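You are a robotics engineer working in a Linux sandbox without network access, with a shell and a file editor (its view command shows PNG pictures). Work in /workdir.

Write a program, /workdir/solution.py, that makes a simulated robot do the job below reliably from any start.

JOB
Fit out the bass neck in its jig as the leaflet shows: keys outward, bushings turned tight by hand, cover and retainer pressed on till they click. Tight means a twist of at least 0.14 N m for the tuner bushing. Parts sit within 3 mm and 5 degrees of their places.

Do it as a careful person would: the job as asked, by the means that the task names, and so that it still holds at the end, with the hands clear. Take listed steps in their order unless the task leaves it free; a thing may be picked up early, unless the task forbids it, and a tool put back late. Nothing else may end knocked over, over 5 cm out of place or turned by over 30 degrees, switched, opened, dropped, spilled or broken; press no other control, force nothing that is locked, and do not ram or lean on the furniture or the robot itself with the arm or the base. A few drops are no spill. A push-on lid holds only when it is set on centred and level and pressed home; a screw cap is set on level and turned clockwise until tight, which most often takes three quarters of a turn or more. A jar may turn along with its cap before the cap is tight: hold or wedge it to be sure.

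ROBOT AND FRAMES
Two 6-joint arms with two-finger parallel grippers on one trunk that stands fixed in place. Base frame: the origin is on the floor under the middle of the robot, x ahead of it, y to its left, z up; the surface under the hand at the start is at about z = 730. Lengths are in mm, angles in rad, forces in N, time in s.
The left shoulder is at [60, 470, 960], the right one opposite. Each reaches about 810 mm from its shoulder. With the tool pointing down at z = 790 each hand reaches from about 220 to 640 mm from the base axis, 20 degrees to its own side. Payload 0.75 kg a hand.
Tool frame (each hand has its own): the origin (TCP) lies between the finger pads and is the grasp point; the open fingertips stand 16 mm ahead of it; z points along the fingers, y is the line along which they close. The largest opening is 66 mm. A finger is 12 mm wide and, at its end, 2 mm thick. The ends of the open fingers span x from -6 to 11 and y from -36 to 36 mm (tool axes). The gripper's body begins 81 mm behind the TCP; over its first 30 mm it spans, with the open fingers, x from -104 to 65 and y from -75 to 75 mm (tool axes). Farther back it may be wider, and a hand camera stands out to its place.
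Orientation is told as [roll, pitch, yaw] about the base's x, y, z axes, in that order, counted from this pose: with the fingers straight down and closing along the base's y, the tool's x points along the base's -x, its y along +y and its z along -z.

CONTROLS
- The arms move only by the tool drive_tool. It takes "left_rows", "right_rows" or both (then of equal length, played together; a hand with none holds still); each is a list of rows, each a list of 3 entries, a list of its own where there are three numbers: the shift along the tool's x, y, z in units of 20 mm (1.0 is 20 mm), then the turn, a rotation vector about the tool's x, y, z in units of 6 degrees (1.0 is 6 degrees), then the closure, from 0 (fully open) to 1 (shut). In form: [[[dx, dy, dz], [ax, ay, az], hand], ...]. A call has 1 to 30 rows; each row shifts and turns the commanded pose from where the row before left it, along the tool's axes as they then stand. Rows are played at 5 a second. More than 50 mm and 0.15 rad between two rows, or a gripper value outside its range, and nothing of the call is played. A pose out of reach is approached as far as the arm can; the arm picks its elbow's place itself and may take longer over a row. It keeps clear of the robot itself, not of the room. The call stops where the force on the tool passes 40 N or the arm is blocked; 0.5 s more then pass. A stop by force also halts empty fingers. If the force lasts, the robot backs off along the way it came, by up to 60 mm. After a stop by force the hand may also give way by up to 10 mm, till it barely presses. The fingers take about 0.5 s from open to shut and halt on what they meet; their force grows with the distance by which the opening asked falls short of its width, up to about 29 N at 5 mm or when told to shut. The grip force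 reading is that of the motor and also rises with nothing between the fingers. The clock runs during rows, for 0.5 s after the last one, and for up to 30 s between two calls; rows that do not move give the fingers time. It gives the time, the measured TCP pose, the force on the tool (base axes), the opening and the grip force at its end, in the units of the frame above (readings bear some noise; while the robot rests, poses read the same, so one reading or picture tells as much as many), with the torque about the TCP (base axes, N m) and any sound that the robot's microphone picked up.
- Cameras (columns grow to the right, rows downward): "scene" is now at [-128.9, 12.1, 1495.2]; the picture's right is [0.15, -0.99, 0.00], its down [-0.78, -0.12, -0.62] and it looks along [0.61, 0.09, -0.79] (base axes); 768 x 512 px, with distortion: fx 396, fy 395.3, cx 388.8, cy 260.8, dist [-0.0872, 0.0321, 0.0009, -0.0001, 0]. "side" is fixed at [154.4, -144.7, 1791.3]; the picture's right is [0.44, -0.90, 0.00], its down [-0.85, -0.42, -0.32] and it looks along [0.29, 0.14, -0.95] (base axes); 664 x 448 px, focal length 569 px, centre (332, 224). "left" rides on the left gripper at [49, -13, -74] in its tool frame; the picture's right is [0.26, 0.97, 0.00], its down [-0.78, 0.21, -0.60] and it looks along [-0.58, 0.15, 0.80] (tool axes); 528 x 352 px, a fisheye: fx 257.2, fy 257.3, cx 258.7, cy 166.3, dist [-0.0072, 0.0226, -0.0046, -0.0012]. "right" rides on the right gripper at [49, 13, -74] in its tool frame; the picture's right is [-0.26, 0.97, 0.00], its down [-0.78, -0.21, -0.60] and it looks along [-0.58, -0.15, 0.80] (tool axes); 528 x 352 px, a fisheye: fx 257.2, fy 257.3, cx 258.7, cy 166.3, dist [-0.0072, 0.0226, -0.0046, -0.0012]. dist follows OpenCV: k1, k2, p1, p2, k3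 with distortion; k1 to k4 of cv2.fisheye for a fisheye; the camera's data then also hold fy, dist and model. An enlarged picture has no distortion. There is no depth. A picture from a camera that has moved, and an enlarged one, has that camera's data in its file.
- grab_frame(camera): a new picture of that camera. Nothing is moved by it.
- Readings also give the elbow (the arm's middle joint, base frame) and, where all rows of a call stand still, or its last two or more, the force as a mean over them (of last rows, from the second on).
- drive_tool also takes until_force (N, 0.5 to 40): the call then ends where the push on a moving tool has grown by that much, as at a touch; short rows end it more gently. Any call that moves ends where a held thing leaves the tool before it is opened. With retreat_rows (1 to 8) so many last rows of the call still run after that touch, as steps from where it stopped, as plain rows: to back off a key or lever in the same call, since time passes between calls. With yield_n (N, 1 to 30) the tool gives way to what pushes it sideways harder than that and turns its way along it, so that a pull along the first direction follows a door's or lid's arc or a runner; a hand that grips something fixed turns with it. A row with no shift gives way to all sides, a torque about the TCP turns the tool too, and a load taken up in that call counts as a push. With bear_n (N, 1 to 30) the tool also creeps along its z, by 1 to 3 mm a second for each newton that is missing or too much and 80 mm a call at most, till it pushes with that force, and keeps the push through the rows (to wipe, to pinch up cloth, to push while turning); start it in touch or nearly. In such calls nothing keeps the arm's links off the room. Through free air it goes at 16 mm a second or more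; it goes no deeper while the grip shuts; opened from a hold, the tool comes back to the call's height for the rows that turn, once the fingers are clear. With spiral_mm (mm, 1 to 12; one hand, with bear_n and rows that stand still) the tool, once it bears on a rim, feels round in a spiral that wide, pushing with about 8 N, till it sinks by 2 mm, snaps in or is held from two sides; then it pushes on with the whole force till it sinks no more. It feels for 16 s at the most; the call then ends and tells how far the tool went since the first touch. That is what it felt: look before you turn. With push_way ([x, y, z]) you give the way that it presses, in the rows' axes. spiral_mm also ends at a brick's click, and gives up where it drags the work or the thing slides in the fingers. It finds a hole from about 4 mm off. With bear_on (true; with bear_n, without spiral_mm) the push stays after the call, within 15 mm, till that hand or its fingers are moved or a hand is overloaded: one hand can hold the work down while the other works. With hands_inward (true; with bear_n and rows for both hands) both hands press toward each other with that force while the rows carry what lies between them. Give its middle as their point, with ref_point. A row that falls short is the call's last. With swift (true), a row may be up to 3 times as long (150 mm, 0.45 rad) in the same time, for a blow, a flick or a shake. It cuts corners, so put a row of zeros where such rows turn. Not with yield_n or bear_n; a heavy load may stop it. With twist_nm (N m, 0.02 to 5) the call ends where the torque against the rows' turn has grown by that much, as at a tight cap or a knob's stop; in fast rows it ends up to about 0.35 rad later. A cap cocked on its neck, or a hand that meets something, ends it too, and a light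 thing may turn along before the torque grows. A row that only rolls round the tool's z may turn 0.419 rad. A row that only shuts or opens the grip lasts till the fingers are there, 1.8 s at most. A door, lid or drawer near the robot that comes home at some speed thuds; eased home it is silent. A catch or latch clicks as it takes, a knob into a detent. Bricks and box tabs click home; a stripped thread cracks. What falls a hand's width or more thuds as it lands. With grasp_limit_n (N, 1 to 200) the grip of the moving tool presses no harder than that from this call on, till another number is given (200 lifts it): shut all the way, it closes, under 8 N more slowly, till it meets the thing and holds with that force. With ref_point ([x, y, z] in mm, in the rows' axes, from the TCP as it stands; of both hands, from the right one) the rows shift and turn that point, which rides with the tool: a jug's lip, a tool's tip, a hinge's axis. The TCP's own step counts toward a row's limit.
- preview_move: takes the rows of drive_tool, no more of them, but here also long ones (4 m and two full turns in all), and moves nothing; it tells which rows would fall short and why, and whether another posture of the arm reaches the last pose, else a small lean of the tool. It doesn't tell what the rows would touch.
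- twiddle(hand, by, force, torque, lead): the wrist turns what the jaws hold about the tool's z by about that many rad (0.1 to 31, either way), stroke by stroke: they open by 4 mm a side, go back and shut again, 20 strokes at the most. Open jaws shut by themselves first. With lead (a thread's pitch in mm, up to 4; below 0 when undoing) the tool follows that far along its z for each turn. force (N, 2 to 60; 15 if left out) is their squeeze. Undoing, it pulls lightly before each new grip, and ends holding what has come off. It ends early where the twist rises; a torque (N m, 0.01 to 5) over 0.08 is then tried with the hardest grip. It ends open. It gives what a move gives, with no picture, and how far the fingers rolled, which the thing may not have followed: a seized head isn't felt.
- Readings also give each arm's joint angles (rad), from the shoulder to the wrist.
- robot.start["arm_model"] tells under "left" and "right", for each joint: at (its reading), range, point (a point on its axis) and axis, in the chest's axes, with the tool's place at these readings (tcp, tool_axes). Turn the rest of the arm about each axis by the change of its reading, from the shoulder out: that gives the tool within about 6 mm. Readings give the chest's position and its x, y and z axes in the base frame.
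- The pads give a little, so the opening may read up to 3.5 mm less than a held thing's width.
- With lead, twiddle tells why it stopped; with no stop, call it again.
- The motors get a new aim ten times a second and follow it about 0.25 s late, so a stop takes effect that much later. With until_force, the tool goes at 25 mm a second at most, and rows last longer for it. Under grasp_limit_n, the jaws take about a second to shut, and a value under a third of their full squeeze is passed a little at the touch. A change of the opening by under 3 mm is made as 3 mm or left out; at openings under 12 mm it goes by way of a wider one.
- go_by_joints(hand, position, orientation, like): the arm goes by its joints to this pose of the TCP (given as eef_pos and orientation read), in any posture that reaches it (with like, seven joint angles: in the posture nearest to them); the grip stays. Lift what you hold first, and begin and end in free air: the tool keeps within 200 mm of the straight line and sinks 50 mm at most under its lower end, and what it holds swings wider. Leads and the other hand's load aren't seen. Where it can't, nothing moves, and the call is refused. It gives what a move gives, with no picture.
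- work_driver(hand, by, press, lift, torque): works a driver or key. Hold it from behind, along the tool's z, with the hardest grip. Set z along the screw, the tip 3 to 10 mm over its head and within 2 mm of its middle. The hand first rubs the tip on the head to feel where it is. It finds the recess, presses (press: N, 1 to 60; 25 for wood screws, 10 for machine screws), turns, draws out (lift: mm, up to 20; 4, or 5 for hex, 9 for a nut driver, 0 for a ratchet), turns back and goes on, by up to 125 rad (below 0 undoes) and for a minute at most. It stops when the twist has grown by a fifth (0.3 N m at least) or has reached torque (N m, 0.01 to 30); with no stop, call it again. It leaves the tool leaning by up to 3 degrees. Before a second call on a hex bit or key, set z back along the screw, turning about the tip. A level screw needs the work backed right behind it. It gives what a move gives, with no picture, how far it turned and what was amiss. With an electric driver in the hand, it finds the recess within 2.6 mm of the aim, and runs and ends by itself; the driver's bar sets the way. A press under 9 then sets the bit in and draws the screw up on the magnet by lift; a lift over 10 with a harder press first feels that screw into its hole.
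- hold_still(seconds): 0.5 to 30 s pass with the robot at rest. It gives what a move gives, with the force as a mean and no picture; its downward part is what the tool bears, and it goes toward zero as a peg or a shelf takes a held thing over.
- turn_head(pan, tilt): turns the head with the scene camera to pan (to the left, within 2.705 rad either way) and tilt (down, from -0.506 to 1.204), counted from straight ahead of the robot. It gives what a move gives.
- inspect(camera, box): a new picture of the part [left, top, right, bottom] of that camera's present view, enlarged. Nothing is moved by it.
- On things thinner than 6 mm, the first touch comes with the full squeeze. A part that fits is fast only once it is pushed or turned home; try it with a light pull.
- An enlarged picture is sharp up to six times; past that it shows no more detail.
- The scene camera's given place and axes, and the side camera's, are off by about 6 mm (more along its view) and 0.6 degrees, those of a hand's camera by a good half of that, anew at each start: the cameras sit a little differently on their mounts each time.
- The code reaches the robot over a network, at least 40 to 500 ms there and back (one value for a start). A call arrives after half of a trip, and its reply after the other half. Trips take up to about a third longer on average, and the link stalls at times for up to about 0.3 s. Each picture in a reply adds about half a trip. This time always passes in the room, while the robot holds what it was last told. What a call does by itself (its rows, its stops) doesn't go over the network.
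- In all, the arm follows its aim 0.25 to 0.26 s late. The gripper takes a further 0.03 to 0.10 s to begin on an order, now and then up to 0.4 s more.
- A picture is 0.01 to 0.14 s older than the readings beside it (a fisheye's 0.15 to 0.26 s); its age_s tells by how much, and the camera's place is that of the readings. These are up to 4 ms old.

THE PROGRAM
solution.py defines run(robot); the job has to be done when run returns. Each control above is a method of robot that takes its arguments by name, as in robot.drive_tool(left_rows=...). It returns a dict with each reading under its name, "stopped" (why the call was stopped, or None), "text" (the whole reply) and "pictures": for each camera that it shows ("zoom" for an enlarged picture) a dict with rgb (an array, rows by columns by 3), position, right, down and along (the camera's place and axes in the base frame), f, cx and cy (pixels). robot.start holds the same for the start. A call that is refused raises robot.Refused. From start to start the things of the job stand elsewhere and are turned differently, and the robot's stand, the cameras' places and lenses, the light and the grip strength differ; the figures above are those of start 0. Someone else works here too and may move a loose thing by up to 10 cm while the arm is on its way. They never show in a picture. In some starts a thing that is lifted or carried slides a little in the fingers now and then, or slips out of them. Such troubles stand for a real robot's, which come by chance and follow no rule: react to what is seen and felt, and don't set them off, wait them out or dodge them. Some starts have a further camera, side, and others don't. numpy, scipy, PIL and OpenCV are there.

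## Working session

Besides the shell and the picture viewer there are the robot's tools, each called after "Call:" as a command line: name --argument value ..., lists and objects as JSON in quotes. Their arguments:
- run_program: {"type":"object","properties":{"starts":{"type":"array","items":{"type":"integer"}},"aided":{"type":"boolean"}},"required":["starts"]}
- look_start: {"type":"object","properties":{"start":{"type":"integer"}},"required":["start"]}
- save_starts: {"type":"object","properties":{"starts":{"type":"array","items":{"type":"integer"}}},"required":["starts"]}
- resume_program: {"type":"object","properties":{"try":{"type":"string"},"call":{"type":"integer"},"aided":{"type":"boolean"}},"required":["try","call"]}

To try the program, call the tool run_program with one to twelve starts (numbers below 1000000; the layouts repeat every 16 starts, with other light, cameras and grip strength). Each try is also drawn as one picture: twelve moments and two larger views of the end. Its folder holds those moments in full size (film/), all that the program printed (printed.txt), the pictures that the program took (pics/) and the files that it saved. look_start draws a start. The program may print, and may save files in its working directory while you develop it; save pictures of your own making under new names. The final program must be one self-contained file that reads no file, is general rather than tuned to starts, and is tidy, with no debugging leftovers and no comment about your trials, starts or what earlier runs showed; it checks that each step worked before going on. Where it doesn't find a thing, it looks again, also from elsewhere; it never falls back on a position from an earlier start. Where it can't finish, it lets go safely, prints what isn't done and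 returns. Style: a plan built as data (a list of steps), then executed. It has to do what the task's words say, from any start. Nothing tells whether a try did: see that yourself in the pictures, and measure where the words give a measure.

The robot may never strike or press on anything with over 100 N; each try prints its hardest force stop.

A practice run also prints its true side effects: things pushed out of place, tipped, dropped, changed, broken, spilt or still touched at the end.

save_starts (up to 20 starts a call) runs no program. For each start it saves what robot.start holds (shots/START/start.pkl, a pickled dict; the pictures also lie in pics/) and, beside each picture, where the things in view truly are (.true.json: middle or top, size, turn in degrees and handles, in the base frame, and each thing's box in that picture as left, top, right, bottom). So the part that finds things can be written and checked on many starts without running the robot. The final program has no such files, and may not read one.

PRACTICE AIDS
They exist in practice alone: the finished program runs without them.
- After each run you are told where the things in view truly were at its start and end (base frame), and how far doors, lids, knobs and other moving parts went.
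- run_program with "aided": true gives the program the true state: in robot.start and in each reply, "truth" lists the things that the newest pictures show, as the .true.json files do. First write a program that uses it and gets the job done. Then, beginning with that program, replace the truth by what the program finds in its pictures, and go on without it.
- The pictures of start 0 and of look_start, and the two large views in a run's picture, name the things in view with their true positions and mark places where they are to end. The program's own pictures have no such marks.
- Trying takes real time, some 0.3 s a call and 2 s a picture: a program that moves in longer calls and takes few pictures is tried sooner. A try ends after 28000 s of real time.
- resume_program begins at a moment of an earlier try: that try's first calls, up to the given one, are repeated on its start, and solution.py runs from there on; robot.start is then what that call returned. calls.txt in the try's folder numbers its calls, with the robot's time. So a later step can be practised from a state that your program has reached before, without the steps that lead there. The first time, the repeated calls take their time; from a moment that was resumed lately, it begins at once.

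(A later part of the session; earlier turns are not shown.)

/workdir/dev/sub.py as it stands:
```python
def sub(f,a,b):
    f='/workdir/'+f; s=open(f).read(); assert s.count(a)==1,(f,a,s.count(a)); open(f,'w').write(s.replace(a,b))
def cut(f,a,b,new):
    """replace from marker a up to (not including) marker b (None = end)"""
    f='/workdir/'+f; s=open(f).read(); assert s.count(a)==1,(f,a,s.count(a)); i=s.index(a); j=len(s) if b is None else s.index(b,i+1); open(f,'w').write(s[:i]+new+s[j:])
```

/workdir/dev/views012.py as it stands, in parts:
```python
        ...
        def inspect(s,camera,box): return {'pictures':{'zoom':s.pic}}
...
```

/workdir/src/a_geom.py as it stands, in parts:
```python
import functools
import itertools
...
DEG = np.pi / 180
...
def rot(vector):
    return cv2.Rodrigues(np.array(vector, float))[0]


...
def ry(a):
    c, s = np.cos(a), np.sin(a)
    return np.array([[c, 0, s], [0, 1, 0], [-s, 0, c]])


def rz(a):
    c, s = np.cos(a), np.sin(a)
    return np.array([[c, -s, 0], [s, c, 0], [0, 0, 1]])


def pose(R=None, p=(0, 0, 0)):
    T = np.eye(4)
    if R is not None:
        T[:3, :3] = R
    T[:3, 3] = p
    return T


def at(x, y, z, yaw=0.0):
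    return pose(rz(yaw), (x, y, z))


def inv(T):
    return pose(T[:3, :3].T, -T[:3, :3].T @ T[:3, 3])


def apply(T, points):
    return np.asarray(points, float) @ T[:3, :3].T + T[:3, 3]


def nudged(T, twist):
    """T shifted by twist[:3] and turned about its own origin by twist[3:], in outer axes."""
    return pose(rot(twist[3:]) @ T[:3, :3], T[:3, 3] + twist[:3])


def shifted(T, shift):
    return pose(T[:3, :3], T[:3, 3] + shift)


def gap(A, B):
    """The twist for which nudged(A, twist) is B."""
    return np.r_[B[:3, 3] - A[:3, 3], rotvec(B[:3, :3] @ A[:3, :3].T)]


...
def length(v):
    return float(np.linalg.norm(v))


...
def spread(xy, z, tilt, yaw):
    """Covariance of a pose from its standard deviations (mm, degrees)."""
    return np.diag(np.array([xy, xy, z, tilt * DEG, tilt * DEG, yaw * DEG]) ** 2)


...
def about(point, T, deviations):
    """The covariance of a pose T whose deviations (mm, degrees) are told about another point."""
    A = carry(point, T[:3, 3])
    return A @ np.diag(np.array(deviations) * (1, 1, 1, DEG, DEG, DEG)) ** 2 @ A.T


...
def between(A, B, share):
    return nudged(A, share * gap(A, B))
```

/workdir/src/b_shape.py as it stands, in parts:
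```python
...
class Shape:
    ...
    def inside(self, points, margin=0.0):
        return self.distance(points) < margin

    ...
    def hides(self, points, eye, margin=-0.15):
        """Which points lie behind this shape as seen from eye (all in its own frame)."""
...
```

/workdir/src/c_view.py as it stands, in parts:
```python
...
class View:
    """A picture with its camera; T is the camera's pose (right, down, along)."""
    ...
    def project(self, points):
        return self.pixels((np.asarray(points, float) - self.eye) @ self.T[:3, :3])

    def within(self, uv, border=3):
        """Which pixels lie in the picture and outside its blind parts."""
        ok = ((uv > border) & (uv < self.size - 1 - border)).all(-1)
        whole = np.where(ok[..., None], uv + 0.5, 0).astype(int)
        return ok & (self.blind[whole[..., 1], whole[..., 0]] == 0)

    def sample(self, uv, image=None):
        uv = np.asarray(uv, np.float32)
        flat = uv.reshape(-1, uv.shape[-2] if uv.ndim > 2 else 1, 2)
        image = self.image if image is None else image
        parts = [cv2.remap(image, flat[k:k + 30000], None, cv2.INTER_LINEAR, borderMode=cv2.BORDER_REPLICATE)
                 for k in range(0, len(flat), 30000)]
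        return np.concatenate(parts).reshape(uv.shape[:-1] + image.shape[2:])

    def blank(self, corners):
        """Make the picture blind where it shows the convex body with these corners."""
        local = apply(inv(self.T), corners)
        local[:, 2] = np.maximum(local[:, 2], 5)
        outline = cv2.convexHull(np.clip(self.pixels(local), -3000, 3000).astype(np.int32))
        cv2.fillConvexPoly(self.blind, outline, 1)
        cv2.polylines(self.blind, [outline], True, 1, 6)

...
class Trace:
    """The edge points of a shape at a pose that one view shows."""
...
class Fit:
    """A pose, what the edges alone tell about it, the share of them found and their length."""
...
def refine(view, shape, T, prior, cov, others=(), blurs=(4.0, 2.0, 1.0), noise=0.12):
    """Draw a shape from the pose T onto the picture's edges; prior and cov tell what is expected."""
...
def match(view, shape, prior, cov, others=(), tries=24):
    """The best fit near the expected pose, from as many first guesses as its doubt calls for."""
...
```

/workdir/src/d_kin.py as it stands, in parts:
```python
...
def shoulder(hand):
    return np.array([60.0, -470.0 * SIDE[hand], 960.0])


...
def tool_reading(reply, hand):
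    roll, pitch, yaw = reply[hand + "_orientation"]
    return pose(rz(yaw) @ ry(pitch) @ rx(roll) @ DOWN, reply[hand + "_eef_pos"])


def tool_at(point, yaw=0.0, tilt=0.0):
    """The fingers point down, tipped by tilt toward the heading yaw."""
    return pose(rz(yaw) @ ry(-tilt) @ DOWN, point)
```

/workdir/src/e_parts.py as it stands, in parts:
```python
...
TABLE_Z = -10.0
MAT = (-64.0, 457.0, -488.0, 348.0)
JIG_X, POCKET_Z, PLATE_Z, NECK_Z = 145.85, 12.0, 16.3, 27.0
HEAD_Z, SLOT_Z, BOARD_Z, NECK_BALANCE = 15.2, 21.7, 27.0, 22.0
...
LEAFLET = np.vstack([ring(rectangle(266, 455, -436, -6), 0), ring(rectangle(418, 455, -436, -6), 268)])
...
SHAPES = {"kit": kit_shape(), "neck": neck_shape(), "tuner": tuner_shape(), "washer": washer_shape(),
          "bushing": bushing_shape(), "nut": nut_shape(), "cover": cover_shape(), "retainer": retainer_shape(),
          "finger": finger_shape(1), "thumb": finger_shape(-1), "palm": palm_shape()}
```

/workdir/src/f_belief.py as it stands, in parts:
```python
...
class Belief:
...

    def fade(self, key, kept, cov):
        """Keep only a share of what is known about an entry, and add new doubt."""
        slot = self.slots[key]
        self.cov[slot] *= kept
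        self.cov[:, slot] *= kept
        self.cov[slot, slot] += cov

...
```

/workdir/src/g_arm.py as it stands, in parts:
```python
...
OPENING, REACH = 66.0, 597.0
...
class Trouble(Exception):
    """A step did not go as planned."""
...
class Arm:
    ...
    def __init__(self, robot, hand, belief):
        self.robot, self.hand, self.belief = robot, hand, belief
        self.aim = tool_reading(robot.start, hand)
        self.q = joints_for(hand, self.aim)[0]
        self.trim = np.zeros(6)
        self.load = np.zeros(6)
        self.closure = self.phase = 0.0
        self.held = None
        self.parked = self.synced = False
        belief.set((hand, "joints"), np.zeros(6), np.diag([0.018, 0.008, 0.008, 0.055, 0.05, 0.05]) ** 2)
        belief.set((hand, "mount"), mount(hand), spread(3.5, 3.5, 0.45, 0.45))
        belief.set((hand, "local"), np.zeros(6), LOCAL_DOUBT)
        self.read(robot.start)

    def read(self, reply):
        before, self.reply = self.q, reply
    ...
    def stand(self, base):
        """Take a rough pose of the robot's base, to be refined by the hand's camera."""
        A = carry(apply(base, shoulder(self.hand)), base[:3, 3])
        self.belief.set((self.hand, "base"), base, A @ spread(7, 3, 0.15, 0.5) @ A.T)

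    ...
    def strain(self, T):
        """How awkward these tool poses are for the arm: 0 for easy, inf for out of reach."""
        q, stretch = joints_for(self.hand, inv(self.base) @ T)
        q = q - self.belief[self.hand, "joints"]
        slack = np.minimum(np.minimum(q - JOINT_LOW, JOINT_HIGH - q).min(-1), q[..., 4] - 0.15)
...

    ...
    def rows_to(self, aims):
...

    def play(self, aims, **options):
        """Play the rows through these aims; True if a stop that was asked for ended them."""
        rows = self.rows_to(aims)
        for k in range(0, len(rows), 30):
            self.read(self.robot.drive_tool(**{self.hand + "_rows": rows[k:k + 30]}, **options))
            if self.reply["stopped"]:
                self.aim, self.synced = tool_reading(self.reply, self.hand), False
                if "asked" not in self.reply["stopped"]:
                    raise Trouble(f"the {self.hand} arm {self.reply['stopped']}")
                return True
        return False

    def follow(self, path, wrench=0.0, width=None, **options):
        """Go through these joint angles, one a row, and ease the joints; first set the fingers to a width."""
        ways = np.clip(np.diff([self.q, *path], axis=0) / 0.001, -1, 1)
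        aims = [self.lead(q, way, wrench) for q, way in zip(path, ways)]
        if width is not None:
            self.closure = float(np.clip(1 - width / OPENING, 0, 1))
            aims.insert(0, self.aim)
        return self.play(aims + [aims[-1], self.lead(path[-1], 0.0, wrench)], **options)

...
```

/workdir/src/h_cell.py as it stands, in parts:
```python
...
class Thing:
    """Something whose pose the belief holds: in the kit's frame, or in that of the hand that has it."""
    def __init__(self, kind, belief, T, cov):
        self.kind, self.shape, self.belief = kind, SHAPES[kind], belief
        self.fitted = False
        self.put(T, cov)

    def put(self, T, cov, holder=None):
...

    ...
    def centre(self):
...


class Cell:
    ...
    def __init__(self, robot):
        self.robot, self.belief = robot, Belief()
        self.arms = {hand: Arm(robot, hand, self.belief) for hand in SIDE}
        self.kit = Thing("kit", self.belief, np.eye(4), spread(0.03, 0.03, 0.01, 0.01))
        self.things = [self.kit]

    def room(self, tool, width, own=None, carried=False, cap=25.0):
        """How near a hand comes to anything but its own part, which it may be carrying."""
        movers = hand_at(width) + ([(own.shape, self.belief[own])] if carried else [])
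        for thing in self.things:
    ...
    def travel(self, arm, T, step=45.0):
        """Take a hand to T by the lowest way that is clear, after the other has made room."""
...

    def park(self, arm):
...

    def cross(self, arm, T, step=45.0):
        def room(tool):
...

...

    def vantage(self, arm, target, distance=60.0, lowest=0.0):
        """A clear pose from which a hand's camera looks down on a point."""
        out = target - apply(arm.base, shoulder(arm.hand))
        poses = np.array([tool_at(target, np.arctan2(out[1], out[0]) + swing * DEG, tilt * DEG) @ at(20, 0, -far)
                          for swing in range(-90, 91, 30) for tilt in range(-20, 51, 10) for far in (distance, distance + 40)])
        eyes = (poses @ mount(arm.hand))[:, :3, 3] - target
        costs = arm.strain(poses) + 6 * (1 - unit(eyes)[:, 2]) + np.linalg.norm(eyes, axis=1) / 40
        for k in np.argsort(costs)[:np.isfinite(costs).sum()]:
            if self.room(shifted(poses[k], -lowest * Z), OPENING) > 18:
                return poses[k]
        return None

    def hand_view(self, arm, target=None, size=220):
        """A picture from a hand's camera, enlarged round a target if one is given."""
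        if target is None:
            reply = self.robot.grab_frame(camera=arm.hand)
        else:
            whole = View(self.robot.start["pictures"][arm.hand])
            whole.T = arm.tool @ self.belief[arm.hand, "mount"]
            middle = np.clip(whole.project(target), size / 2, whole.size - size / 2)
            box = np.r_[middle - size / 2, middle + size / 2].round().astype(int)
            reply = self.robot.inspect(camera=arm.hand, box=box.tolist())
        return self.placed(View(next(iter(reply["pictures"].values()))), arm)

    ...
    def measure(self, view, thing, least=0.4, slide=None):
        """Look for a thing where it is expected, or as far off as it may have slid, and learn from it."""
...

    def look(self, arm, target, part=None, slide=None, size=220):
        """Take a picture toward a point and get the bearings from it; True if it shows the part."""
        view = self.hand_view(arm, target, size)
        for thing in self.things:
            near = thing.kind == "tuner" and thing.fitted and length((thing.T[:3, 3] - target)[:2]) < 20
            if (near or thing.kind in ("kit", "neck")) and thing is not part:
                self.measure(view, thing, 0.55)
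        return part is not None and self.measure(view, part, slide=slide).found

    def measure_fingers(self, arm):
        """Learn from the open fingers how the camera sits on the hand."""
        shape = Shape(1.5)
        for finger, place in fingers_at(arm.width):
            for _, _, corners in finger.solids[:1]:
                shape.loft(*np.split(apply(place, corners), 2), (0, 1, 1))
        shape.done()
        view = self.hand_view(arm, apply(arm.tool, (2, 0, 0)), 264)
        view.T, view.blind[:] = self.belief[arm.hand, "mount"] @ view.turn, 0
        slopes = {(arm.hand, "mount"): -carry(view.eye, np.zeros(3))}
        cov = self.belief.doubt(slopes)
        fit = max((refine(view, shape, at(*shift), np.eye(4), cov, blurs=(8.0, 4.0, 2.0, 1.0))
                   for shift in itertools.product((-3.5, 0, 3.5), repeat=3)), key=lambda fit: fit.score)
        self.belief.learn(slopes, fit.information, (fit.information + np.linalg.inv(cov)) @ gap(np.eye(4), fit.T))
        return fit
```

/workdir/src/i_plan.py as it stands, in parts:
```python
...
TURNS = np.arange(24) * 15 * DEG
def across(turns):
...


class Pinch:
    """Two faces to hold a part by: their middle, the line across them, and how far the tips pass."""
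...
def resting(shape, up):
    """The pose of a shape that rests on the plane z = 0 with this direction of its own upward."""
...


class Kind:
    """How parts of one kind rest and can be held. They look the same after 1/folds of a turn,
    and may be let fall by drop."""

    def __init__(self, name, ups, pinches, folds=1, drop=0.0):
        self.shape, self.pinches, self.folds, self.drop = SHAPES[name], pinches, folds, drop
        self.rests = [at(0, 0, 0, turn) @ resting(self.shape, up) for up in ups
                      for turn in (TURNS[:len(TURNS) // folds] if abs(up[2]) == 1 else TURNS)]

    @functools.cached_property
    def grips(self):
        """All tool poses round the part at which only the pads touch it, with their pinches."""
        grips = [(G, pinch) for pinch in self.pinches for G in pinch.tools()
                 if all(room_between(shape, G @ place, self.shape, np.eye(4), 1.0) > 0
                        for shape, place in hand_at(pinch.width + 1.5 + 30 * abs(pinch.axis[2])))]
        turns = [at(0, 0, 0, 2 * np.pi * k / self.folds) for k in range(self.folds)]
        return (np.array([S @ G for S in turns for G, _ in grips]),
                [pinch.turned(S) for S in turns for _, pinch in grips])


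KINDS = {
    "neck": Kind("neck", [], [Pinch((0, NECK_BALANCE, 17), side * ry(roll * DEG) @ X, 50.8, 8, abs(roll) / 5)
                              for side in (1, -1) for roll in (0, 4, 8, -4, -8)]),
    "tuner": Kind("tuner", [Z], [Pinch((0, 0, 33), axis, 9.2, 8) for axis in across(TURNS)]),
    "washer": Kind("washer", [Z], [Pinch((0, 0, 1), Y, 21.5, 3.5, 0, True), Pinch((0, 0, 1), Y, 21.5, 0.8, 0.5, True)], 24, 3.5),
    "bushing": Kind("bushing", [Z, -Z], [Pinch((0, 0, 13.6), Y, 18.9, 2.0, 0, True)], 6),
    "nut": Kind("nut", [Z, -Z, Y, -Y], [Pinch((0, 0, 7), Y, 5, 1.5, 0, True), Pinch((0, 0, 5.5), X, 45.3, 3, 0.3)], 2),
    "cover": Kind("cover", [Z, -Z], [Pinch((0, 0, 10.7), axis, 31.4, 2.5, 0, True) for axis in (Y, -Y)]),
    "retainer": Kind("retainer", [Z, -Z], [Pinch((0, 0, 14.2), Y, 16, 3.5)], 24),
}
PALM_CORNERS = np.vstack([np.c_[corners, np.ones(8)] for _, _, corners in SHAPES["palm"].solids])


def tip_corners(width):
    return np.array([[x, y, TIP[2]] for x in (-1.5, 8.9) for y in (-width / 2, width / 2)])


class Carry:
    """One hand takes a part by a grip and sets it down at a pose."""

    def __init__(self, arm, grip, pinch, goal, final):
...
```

```bash
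cd /workdir; cp -r src /tmp/src_before; cat > /tmp/ed.py <<'EOF'
exec(open('/workdir/dev/sub.py').read())
# belief
sub('src/f_belief.py','''    def fade(self, key''','''    def forget(self, key):
        gone = np.r_[self.slots.pop(key)]
        del self.values[key]
        self.cov = np.delete(np.delete(self.cov, gone, 0), gone, 1)
        self.slots = {key: slice(6 * k, 6 * k + 6) for k, key in enumerate(self.slots)}

    def fade(self, key''')
# arm
cut('src/g_arm.py','    def play(self','    def follow(','''    def play(self, aims, **options):
        """Play the rows through these aims; True if a stop that was asked for ended them."""
        rows = self.rows_to(aims)
        for k in range(0, len(rows), 30):
            self.read(self.robot.drive_tool(**{self.hand + "_rows": rows[k:k + 30]}, **options))
            if self.reply["stopped"]:
                self.aim, self.synced = tool_reading(self.reply, self.hand), False
                if "asked" not in self.reply["stopped"]:
                    raise Trouble(f"the {self.hand} arm {self.reply['stopped']}")
                way = [between(a, b, share) for a, b in zip(aims, aims[1:]) for share in np.arange(8) / 8]
                self.aim = min(way, key=lambda aim: length(gap(aim, self.aim)[3:]))
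                return True
        return False

''')
sub('src/g_arm.py','''        self.read(robot.start)

''','''        self.stand(np.eye(4))
        self.read(robot.start)

''')
sub('src/g_arm.py','spread(7, 3, 0.15, 0.5)','spread(9, 8, 0.15, 0.7)')
# cell
sub('src/h_cell.py','''        self.fitted = False
''','''        self.fitted = self.sure = False
''')
sub('src/h_cell.py','''        self.things = [self.kit]
''','''        self.things = [self.kit]

    def parts(self, kind, fitted=False):
        return [thing for thing in self.things if thing.kind == kind and thing.fitted == fitted]
''')
cut('src/h_cell.py','    def vantage(','    def hand_view(','''    def easiest(self, arms, poses_for, fits):
        """The arm and pose that cost least, of those that pass a test; poses_for gives an arm's poses and costs."""
        options = []
        for arm in arms:
            poses, costs = poses_for(arm)
            options += [(cost, arm, T) for T, cost in zip(poses, costs + arm.strain(poses) + arm.parked) if cost < np.inf]
        for _, arm, T in sorted(options, key=lambda option: option[0]):
            if fits(T):
                return arm, T
        raise Trouble("a place is out of reach")

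    def vantage(self, target, distance=60.0, swing=0.0, tilt=25.0, arms=None, lowest=0.0):
        """An arm and a clear pose from which its camera looks at a point, if possible swung and tilted so."""
        def poses_for(arm):
            out = target - apply(arm.base, shoulder(arm.hand))
            grid = np.array(list(itertools.product(range(-90, 91, 15), range(-20, 56, 5), (0, 30, 70))))
            poses = [tool_at(target, np.arctan2(out[1], out[0]) + a * DEG, b * DEG) @ at(20, 0, -distance - c)
                     for a, b, c in grid]
            return np.array(poses), (((grid - (swing, tilt, 0)) / (30, 15, 25)) ** 2).sum(1)

        return self.easiest(arms or self.arms.values(), poses_for,
                            lambda T: self.room(shifted(T, -lowest * Z), OPENING) > 18)

''')
cut('src/h_cell.py','    def look(self','    def measure_fingers(','''    def bearings(self, arm, target, size=220, but=None):
        """Take a picture toward a point and learn from the fixed things in it where the hand is."""
        view = self.hand_view(arm, target, size)
        for thing in self.things:
            near = thing.kind == "tuner" and thing.fitted and length((thing.T[:3, 3] - target)[:2]) < 20
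            if (near or thing.kind in ("kit", "neck")) and thing is not but:
                self.measure(view, thing, 0.55)
        return view

    def look(self, arm, target, part, slide=None, size=220):
        """Whether a picture toward a point shows the part."""
        view = self.bearings(arm, target, size, part)
        return self.measure(view, part, 0.55 if part.kind == "neck" else 0.4, slide).found

    def visit(self, target, *stance, arms=None, size=220):
        """Go to a vantage on a point and take a picture."""
        arm, T = self.vantage(target, *stance, arms=arms)
        self.travel(arm, T)
        return self.bearings(arm, target, size)

''')
sub('src/h_cell.py','''    def hand_view(self, arm, target=None, size=220):
        """A picture from a hand's camera, enlarged round a target if one is given."""
        if target is None:''','''    def hand_view(self, arm, target, size):
        """A picture from a hand's camera: so many pixels round a target, enlarged, or with no size, all."""
        if size is None:''')
# kinds
cut('src/i_plan.py','class Kind:','    @functools','''class Kind:
    """How parts of one kind lie and can be held. Stands are the upward directions with which they can be
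    set down, lies those in which they may be found. They look the same after 1/folds of a turn,
    and may be let fall by drop."""

    def __init__(self, name, count, stands, lies, pinches, folds=1, drop=0.0):
        self.shape, self.count, self.lies = SHAPES[name], count, lies
        self.pinches, self.folds, self.drop = pinches, folds, drop
        self.rests = [at(0, 0, 0, turn) @ resting(self.shape, up) for up in stands
                      for turn in (TURNS[:len(TURNS) // folds] if abs(up[2]) == 1 else TURNS)]

''')
cut('src/i_plan.py','KINDS = {','PALM_CORNERS =','''KINDS = {
    "neck": Kind("neck", 1, [], [Z], [Pinch((0, NECK_BALANCE, 17), side * ry(roll * DEG) @ X, 50.8, 8, abs(roll) / 5)
                                      for side in (1, -1) for roll in (0, 4, 8, -4, -8)]),
    "tuner": Kind("tuner", 5, [Z], [Z, (0.11, 0.92, -0.37), (-0.21, -0.95, -0.22), (-0.2, -0.98, 0), (0.14, 0.99, 0),
                                    (0.99, 0, -0.11), (-0.61, 0, -0.79)],
                  [Pinch((0, 0, 33), axis, 9.2, 8) for axis in across(TURNS)]),
    "washer": Kind("washer", 5, [Z], [Z],
                   [Pinch((0, 0, 1), Y, 21.5, 3.5, 0, True), Pinch((0, 0, 1), Y, 21.5, 0.8, 0.5, True)], 24, 3.5),
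    "bushing": Kind("bushing", 5, [Z, Y], [Z, -Z, Y, (0, 0.95, 0.32)],
                    [Pinch((0, 0, 13.6), Y, 18.9, 2.0, 0, True), Pinch((0, 0, 13.6), X, 21.5, 3.5, 1.0),
                     Pinch((0, 0, 4.5), X, 11.8, 3.0, 0.5)], 6),
    "nut": Kind("nut", 1, [Z, Y, -Y], [Z, -Z, Y, -Y],
                [Pinch((0, 0, 7), Y, 5, 1.5, 0, True), Pinch((0, 0, 5.5), X, 45.3, 2, 0.3, True)], 2, 1.0),
    "cover": Kind("cover", 1, [Z, X, -X], [Z, -Z, (0.92, 0.14, 0.36), (-0.92, 0.14, 0.36), (0.8, 0, 0.6), (-0.8, 0, 0.6),
                                           (0, 0.81, 0.58), (0, -0.81, 0.58)],
                  [Pinch((0, 0, 10.7), side * axis, width, depth, cost, True) for side in (1, -1)
                   for axis, width, depth, cost in ((Y, 31.4, 2.5, 0), (Y, 31.4, 0.6, 1), (X, 18.5, 2.5, 1.5))], 1, 2.0),
    "retainer": Kind("retainer", 1, [X], [Z, -Z, X, (0.87, 0, 0.49)], [Pinch((0, 0, 14.8), Y, 16, 3.0, 0, True)], 24, 1.0),
}
''')
EOF
python /tmp/ed.py
cat > src/j_survey.py <<'EOF'
# ------------------------------------------------------------- finding things

LOOSE = ("tuner", "washer", "bushing", "nut", "cover", "retainer")
LEANS = [rz(2 * np.pi * k / n) @ ry(tilt * DEG) @ Z for tilt, n in ((18, 6), (36, 10)) for k in range(n)]
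TILES = [np.array([x, y, 0.0]) for x in (-35, 115, 265, 415) for y in range(-540, 461, 200)]
TILE_HALF, TILE_PIXELS, MAT_HEIGHT = (80, 105), np.array([64, 43]), 740.0


class Chart:
    """The edges of a view by their direction, laid out on a level grid a little above a point."""

    def __init__(self, view, foot, half, pixel, margin):
        self.view, self.centre, self.pixel = view, foot + 8 * Z, pixel
        self.half, self.margin = (np.array(half) / pixel).astype(int), int(margin / pixel)
        dx, dy = (cv2.Sobel(view.image, -1, *order) / 8 for order in ((1, 0), (0, 1)))
        xx, yy, xy = (dx * dx).sum(2), (dy * dy).sum(2), (dx * dy).sum(2)
        contrast = ((xx + yy) / 2 + np.hypot((xx - yy) / 2, xy)) / (2.5 + 0.05 * view.image.mean(2)) ** 2
        strength, angle = view.gate * contrast / (1 + contrast), np.arctan2(2 * xy, xx - yy)
        xs, ys = (np.arange(-n, n + 1) * pixel for n in self.half + self.margin)
        uv = view.project(self.centre + np.stack(np.meshgrid(xs, ys, 0.0, indexing="ij"), -1)[:, :, 0])
        slack = np.ones((1 + 2 * int(0.6 * pixel * view.f[0] / length(view.eye - self.centre) + 0.5),) * 2)
        maps = np.array([view.sample(uv, cv2.dilate(strength * np.maximum(np.cos(angle - k * np.pi / 4), 0) ** 2, slack))
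                         for k in range(8)])
        self.maps = (maps - 0.6 * maps.mean(0)) * view.within(uv)

    def scores(self, shape, T):
        """How well the edges fit a shape at T, for each shift on the grid; both main directions have to fit."""
        trace, eye = Trace(self.view, shape, T, most=90), self.view.eye
        rays = apply(T, trace.points) - eye
        cells = (eye + rays * (self.centre[2] - eye[2]) / rays[:, 2:] - self.centre)[:, :2] / self.pixel
        cells = np.clip(cells.round().astype(int) + self.margin, 0, 2 * self.margin)
        doubled = (trace.normals @ (1, 1j)) ** 2
        turns = (np.angle(doubled) * 4 / np.pi).round().astype(int) % 8
        crosswise = ((doubled * np.conj(doubled @ trace.span)).real < 0).astype(int)
        totals, (rows, columns) = np.zeros((2, *(2 * self.half + 1)), np.float32), 2 * self.half + 1
        for (i, j), k, half, span in zip(cells, turns, crosswise, trace.span):
            cv2.scaleAdd(self.maps[k, i:i + rows, j:j + columns], span, totals[half], totals[half])
        means = totals / (np.bincount(crosswise, trace.span, 2)[:, None, None] + 1e-6).astype(np.float32)
        return 0.7 * means.min(0) + 0.3 * means.max(0)

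    def best(self, shape, poses, count, least):
        """The best places for a shape in one of these poses, each with its score."""
        scores = np.array([self.scores(shape, T) for T in poses])
        top = scores.max(0)
        peaks = np.argwhere((top >= cv2.dilate(top, np.ones((13, 13)))) & (top > least))
        return [(top[i, j], shifted(poses[scores[:, i, j].argmax()], np.r_[((i, j) - self.half) * self.pixel, 0]))
                for i, j in sorted(peaks, key=lambda peak: -top[tuple(peak)])[:count]]


def outlines(view, shape, foot, half):
    """The best places for a large shape that lies flat near a point, each with its score."""
    middle = shape.rows[:, :3].mean(0) * (1, 1, 0)
    poses = [at(*foot, turn) @ at(*-middle) for turn in np.arange(0, 360, 1.5) * DEG]
    return Chart(view, foot, half, 4.0, 600).best(shape, poses, 3, 0.0)


def narrowed(views, shape, T, cov, known=()):
    """A shape's fit to several views, one after the other."""
    backed = span = 0.0
    for view in views:
        fit = match(view, shape, T, cov + spread(0.2, 0.2, 0.02, 0.02), known)
        if fit.score > 0.4 and fit.span > 150:
            drive = (fit.information + np.linalg.inv(3 * cov)) @ gap(T, fit.T)
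            cov = np.linalg.inv(np.linalg.inv(cov) + fit.information)
            T = nudged(T, cov @ drive)
        backed, span = backed + fit.score * fit.span, span + fit.span
    return Fit(T, np.linalg.inv(cov), backed / (span + 1e-9), span)


def turnings(kind, up, foot):
    """Poses of a shape that rests at a point, turned all round in steps that suit its size."""
    shape = SHAPES[kind]
    period = 2 * np.pi / (KINDS[kind].folds if abs(up[2]) == 1 else 1)
    count = int(np.ceil(period / np.clip(4 / shape.radius, 3 * DEG, 20 * DEG)))
    return [at(*foot, period * k / count) @ resting(shape, up) for k in range(count)]


def sift(view, foot, known):
    """Keep only the edges beside grey or black, as the parts are, and that no known thing explains."""
    scale, logs = view.f[0] / length(view.eye - foot), np.log(view.image + 14)
    tint = logs - logs.mean(2, keepdims=True)
    grey = 1 / (1 + ((tint * tint).sum(2) / 0.15 ** 2) ** 3)
    dark = (tint[..., 0] > tint[..., 1]) / (1 + (view.image.max(2) / 55) ** 8)
    odd = cv2.erode(np.maximum(grey, dark).astype(np.float32), np.ones((int(0.5 * scale + 1),) * 2))
    view.gate = cv2.dilate(odd, np.ones((2 * int(1.2 * scale + 0.5) + 1,) * 2))
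    for shape, T in known:
        trace = Trace(view, shape, T, [other for other in known if other[1] is not T], 4000)
        along = trace.normals[:, ::-1] * (1, -1) * trace.scale[:, None] * shape.step * 0.6
        cv2.polylines(view.blind, np.stack([trace.uv - along, trace.uv + along], 1).round().astype(np.int32), False, 1, 3)


def grounded(kind, T, eye, known):
    """A part seen at T, moved along the line of sight on to what bears it; and whether that is level there."""
    shape = SHAPES[kind]
    middle, foot = apply(T, shape.middle), apply(T, shape.corners)[:, 2].min()
    levels = [place[2, 3] + top for other, place in known if other is SHAPES["neck"] for top in (BOARD_Z, HEAD_Z)]
    for level in sorted(levels + [PLATE_Z, POCKET_Z, 0.0, TABLE_Z] + [8.0] * (kind == "washer"), reverse=True):
        shift = (eye - middle) * (level - foot) / (eye - middle)[2]
        under = np.r_[(middle + shift)[:2], level - 0.8]
        if any(other.inside(apply(inv(place), [under]))[0] for other, place in known):
            break
    return shifted(T, shift), np.abs(under[[0, 0, 1, 1]] - MAT).min() > 0.7 * shape.radius


class Sighting:
    """A part that a picture may show; worth is the length of its edges that is found beyond chance."""

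    def __init__(self, kind, view, fit, cov, level):
        self.kind, self.shape, self.view, self.cov, self.level = kind, SHAPES[kind], view, cov, level
        self.thing = None
        self.take(fit)

    def take(self, fit):
        self.T, self.score, self.worth = fit.T, fit.score, (fit.score - 0.25) * fit.span
        self.centre = apply(fit.T, self.shape.middle)
        self.foot = np.r_[self.centre[:2], apply(fit.T, self.shape.corners)[:, 2].min()]


def sightings(view, foot, half, kinds, known, thorough):
    """What a sifted view may show of parts round a point: upright ones, or with more thoroughness
    also lying and then leaning ones."""
    chart = Chart(view, foot, half, 1.0, 70)
    if (chart.maps.max(0)[55:-55, 55:-55] > 0.4).sum() < 60:
        return []
    found = []
    for kind in kinds:
        shape, lies = SHAPES[kind], KINDS[kind].lies[:None if thorough else 1]
        leans = LEANS[:0 if thorough < 2 else None]
        guesses = [(*guess, k < len(lies)) for k, up in enumerate(lies + leans)
                   for guess in chart.best(shape, turnings(kind, up, foot), 6, 0.22)]
        for _, T, rests in sorted(guesses, key=lambda guess: -guess[0] - 0.03 * guess[2])[:12 + 6 * thorough]:
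            T, level = grounded(kind, T, view.eye, known)
            middle, level = apply(T, shape.middle), level and rests
            cov = about(middle, T, (1.5, 1.5, 0.2, 0.4, 0.4, 6) if level else (2, 2, 4, 6, 6, 6))
            if middle[0] > MAT[0] - 25:
                fit = refine(view, shape, T, T, 3 * cov, known, (3.0, 2.0, 1.0))
                found.append(Sighting(kind, view, fit, cov, level))
    return found


def distinct(seen, least):
    """The best of these sightings, each with edges of its own."""
    kept = []
    for one in sorted(seen, key=lambda one: -one.worth):
        if one.worth > least:
            points, eye = apply(one.T, Trace(one.view, one.shape, one.T, most=60).points), one.view.eye
            taken = [other.shape.hides(apply(inv(other.T), points + (points - eye) * 0.2), apply(inv(other.T), eye), 1.5)
                     for other in kept]
            if np.sum(taken, 0).astype(bool).mean() < 0.3:
                kept.append(one)
    return kept


class Scout(Cell):
    """Finding the kit and its parts. Leads are sightings that no hand's camera has confirmed yet."""

    def __init__(self, robot):
        super().__init__(robot)
        self.leads, self.kit_place, self.neck = [], None, None

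    def known(self):
        return [(thing.shape, thing.T) for thing in self.things if thing.sure or thing.kind not in LOOSE]

    def forget(self, things):
        for thing in things:
            self.things.remove(thing)
            self.belief.forget(thing)

    def overview(self):
        """Find the kit with the head's camera; gives the whole picture and its enlarged tiles in the kit's frame."""
        for pan, tilt in ((0.0, 0.95), (0.3, 0.85), (-0.3, 0.85)):
            self.robot.turn_head(pan=pan, tilt=tilt)
            whole = View(self.robot.grab_frame(camera="scene")["pictures"]["scene"])
            score, T = outlines(whole, self.kit.shape, np.array([500, 0, MAT_HEIGHT]), (350, 450))[0]
            if score > 0.5:
                break
        else:
            raise Trouble("the jig is not seen")
        T = narrowed([whole], self.kit.shape, T, spread(8, 8, 0.8, 1.5)).T
        views = [whole]
        for foot in TILES:
            middle = np.clip(whole.project(apply(T, foot + 8 * Z)), TILE_PIXELS, whole.size - TILE_PIXELS)
            box = np.r_[middle - TILE_PIXELS, middle + TILE_PIXELS].round().astype(int)
            views.append(View(self.robot.inspect(camera="scene", box=box.tolist())["pictures"]["zoom"]))
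        T = narrowed(views + views, self.kit.shape, T, spread(4, 6, 0.6, 0.6)).T
        upright = rot(np.cross(T[:3, 2], Z))
        self.place_kit(pose(upright @ T[:3, :3], whole.eye + upright @ (T[:3, 3] - whole.eye)))
        for view in views:
            view.T = inv(T) @ view.T
        return views

    def place_kit(self, T):
        """Tell the arms where the kit stands, unless they know that already."""
        if self.kit_place is None or length(gap(self.kit_place, T) * (1, 1, 0, 0, 0, 400)) > 4:
            self.kit_place = T
            for arm in self.arms.values():
                arm.stand(inv(T))
                arm.oriented = False

    def place_neck(self, views):
        shape, cov = SHAPES["neck"], spread(4, 0.2, 0.3, 1)
        fits = [narrowed(views, shape, T, about(apply(T, shape.middle), T, (4, 4, 0.3, 0.1, 0.3, 1)), self.known()[:1])
                for _, T in outlines(views[0], shape, np.zeros(3), (160, 160))]
        fit = max(fits, key=lambda fit: fit.score)
        if fit.score < 0.45:
            raise Trouble("the neck is not seen lying flat")
        cov = spread(0.8, 0.2, 0.05, 0.15)
        if self.neck is None:
            self.neck = Thing("neck", self.belief, fit.T, cov)
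            self.neck.sure = True
            self.things.append(self.neck)
        self.neck.put(fit.T, cov)

    def survey(self):
        """Park the arms and find anew where the loose parts lie."""
        for arm in self.arms.values():
            if not arm.parked:
                self.park(arm)
        views = self.overview()
        self.forget([thing for thing in self.things if thing.kind in LOOSE and not thing.fitted])
        if self.neck is None or not self.neck.fitted:
            self.place_neck(views)
        known, seen = self.known(), []
        for thorough in (0, 2):
            kinds = [kind for kind in LOOSE if sum(one.kind == kind and one.worth > 60 for one in seen) < self.missing(kind)]
            for view, foot in zip(views[1:], TILES):
                view.blind[:] = 0
                view.blank(LEAFLET)
                for _, _, corners in self.neck.shape.solids[:0 if thorough else None]:
                    view.blank(apply(self.neck.T, corners))
                sift(view, foot, known + [(one.shape, one.T) for one in seen if one.worth > 90])
                seen += sightings(view, foot, TILE_HALF, kinds, known, thorough)
            seen = distinct(seen, 12)
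        self.leads = seen
        for kind in LOOSE:
            for one in [one for one in seen if one.kind == kind and one.worth > 35][:self.missing(kind)]:
                one.thing = Thing(kind, self.belief, one.T, one.cov)
                self.things.append(one.thing)

    def missing(self, kind):
        return KINDS[kind].count - len(self.parts(kind, True))

    def examine(self, kind, foot):
        """Look closely at a place, and put what is seen there in place of what was supposed."""
        known, views = self.known(), []
        for swing, tilt in ((0, 25), (75, 0)):
            views.append(self.visit(foot + 10 * Z, 70, swing, tilt))
            sift(views[-1], foot, known)
            if len(views) == 1:
                seen = sorted(sightings(views[0], foot, (15, 15), [kind], known, 1), key=lambda one: -one.worth)
                if seen and seen[0].level and seen[0].score > 0.6 and not any(
                        one.worth > 0.8 * seen[0].worth and abs(one.T[2, 2] - seen[0].T[2, 2]) > 0.1 for one in seen):
                    break
        else:
            seen = [one for view in views for one in sightings(view, foot, (25, 25), LOOSE, known, 2) if one.score > 0.4]
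            seen = sorted(seen, key=lambda one: -one.worth)[:16]
            for one in seen:
                one.take(narrowed(views, one.shape, one.T, one.cov, known))
            seen = sorted([one for one in seen if one.score > 0.45], key=lambda one: -one.worth * (1 + 0.1 * one.level))
        spots = [foot] + [one.foot for one in seen[:1]]
        spent = [lead for lead in self.leads if min(length((lead.foot - spot)[:2]) for spot in spots) < 12]
        self.leads = [lead for lead in self.leads if lead not in spent]
        self.forget([lead.thing for lead in spent if lead.thing])
        for one in seen[:1]:
            part = Thing(one.kind, self.belief, one.T, one.cov * (1.0 if one.level else 0.1))
            part.sure = True
            self.things.append(part)
            self.measure(views[-1], part)

    def sweep(self):
        """Search the table with the hands' cameras."""
        known, seen = self.known(), []
        kinds = [kind for kind in LOOSE if len(self.parts(kind)) < self.missing(kind)]
        for foot in TILES[:18]:
            with contextlib.suppress(Trouble):
                view = self.visit(foot, 130, 0, 35, size=None)
                view.blank(LEAFLET)
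                sift(view, foot, known)
                seen += sightings(view, foot, TILE_HALF, kinds, known, 1)
        self.leads += distinct(seen, 12)

    def find(self, kind):
        """A loose part of this kind that a hand's camera has confirmed."""
        for search, tries in ((None, 1), (self.survey, 6), (self.sweep, 10)):
            if search:
                search()
            for k in range(tries + 1):
                for part in self.parts(kind):
                    if part.sure:
                        return part
                if self.leads and k < tries:
                    lead = max(self.leads, key=lambda lead: lead.worth * (5 if lead.kind == kind else 0.1 if lead.thing else 1))
                    self.examine(lead.kind, lead.foot)
        raise Trouble(f"no {kind} is found")
EOF
sed -i 's/^import functools/import contextlib\nimport functools/' src/a_geom.py
sed -i 's/self.parked = self.synced = False/self.parked = self.synced = self.oriented = False/' src/g_arm.py
```

```text
(no output)
```

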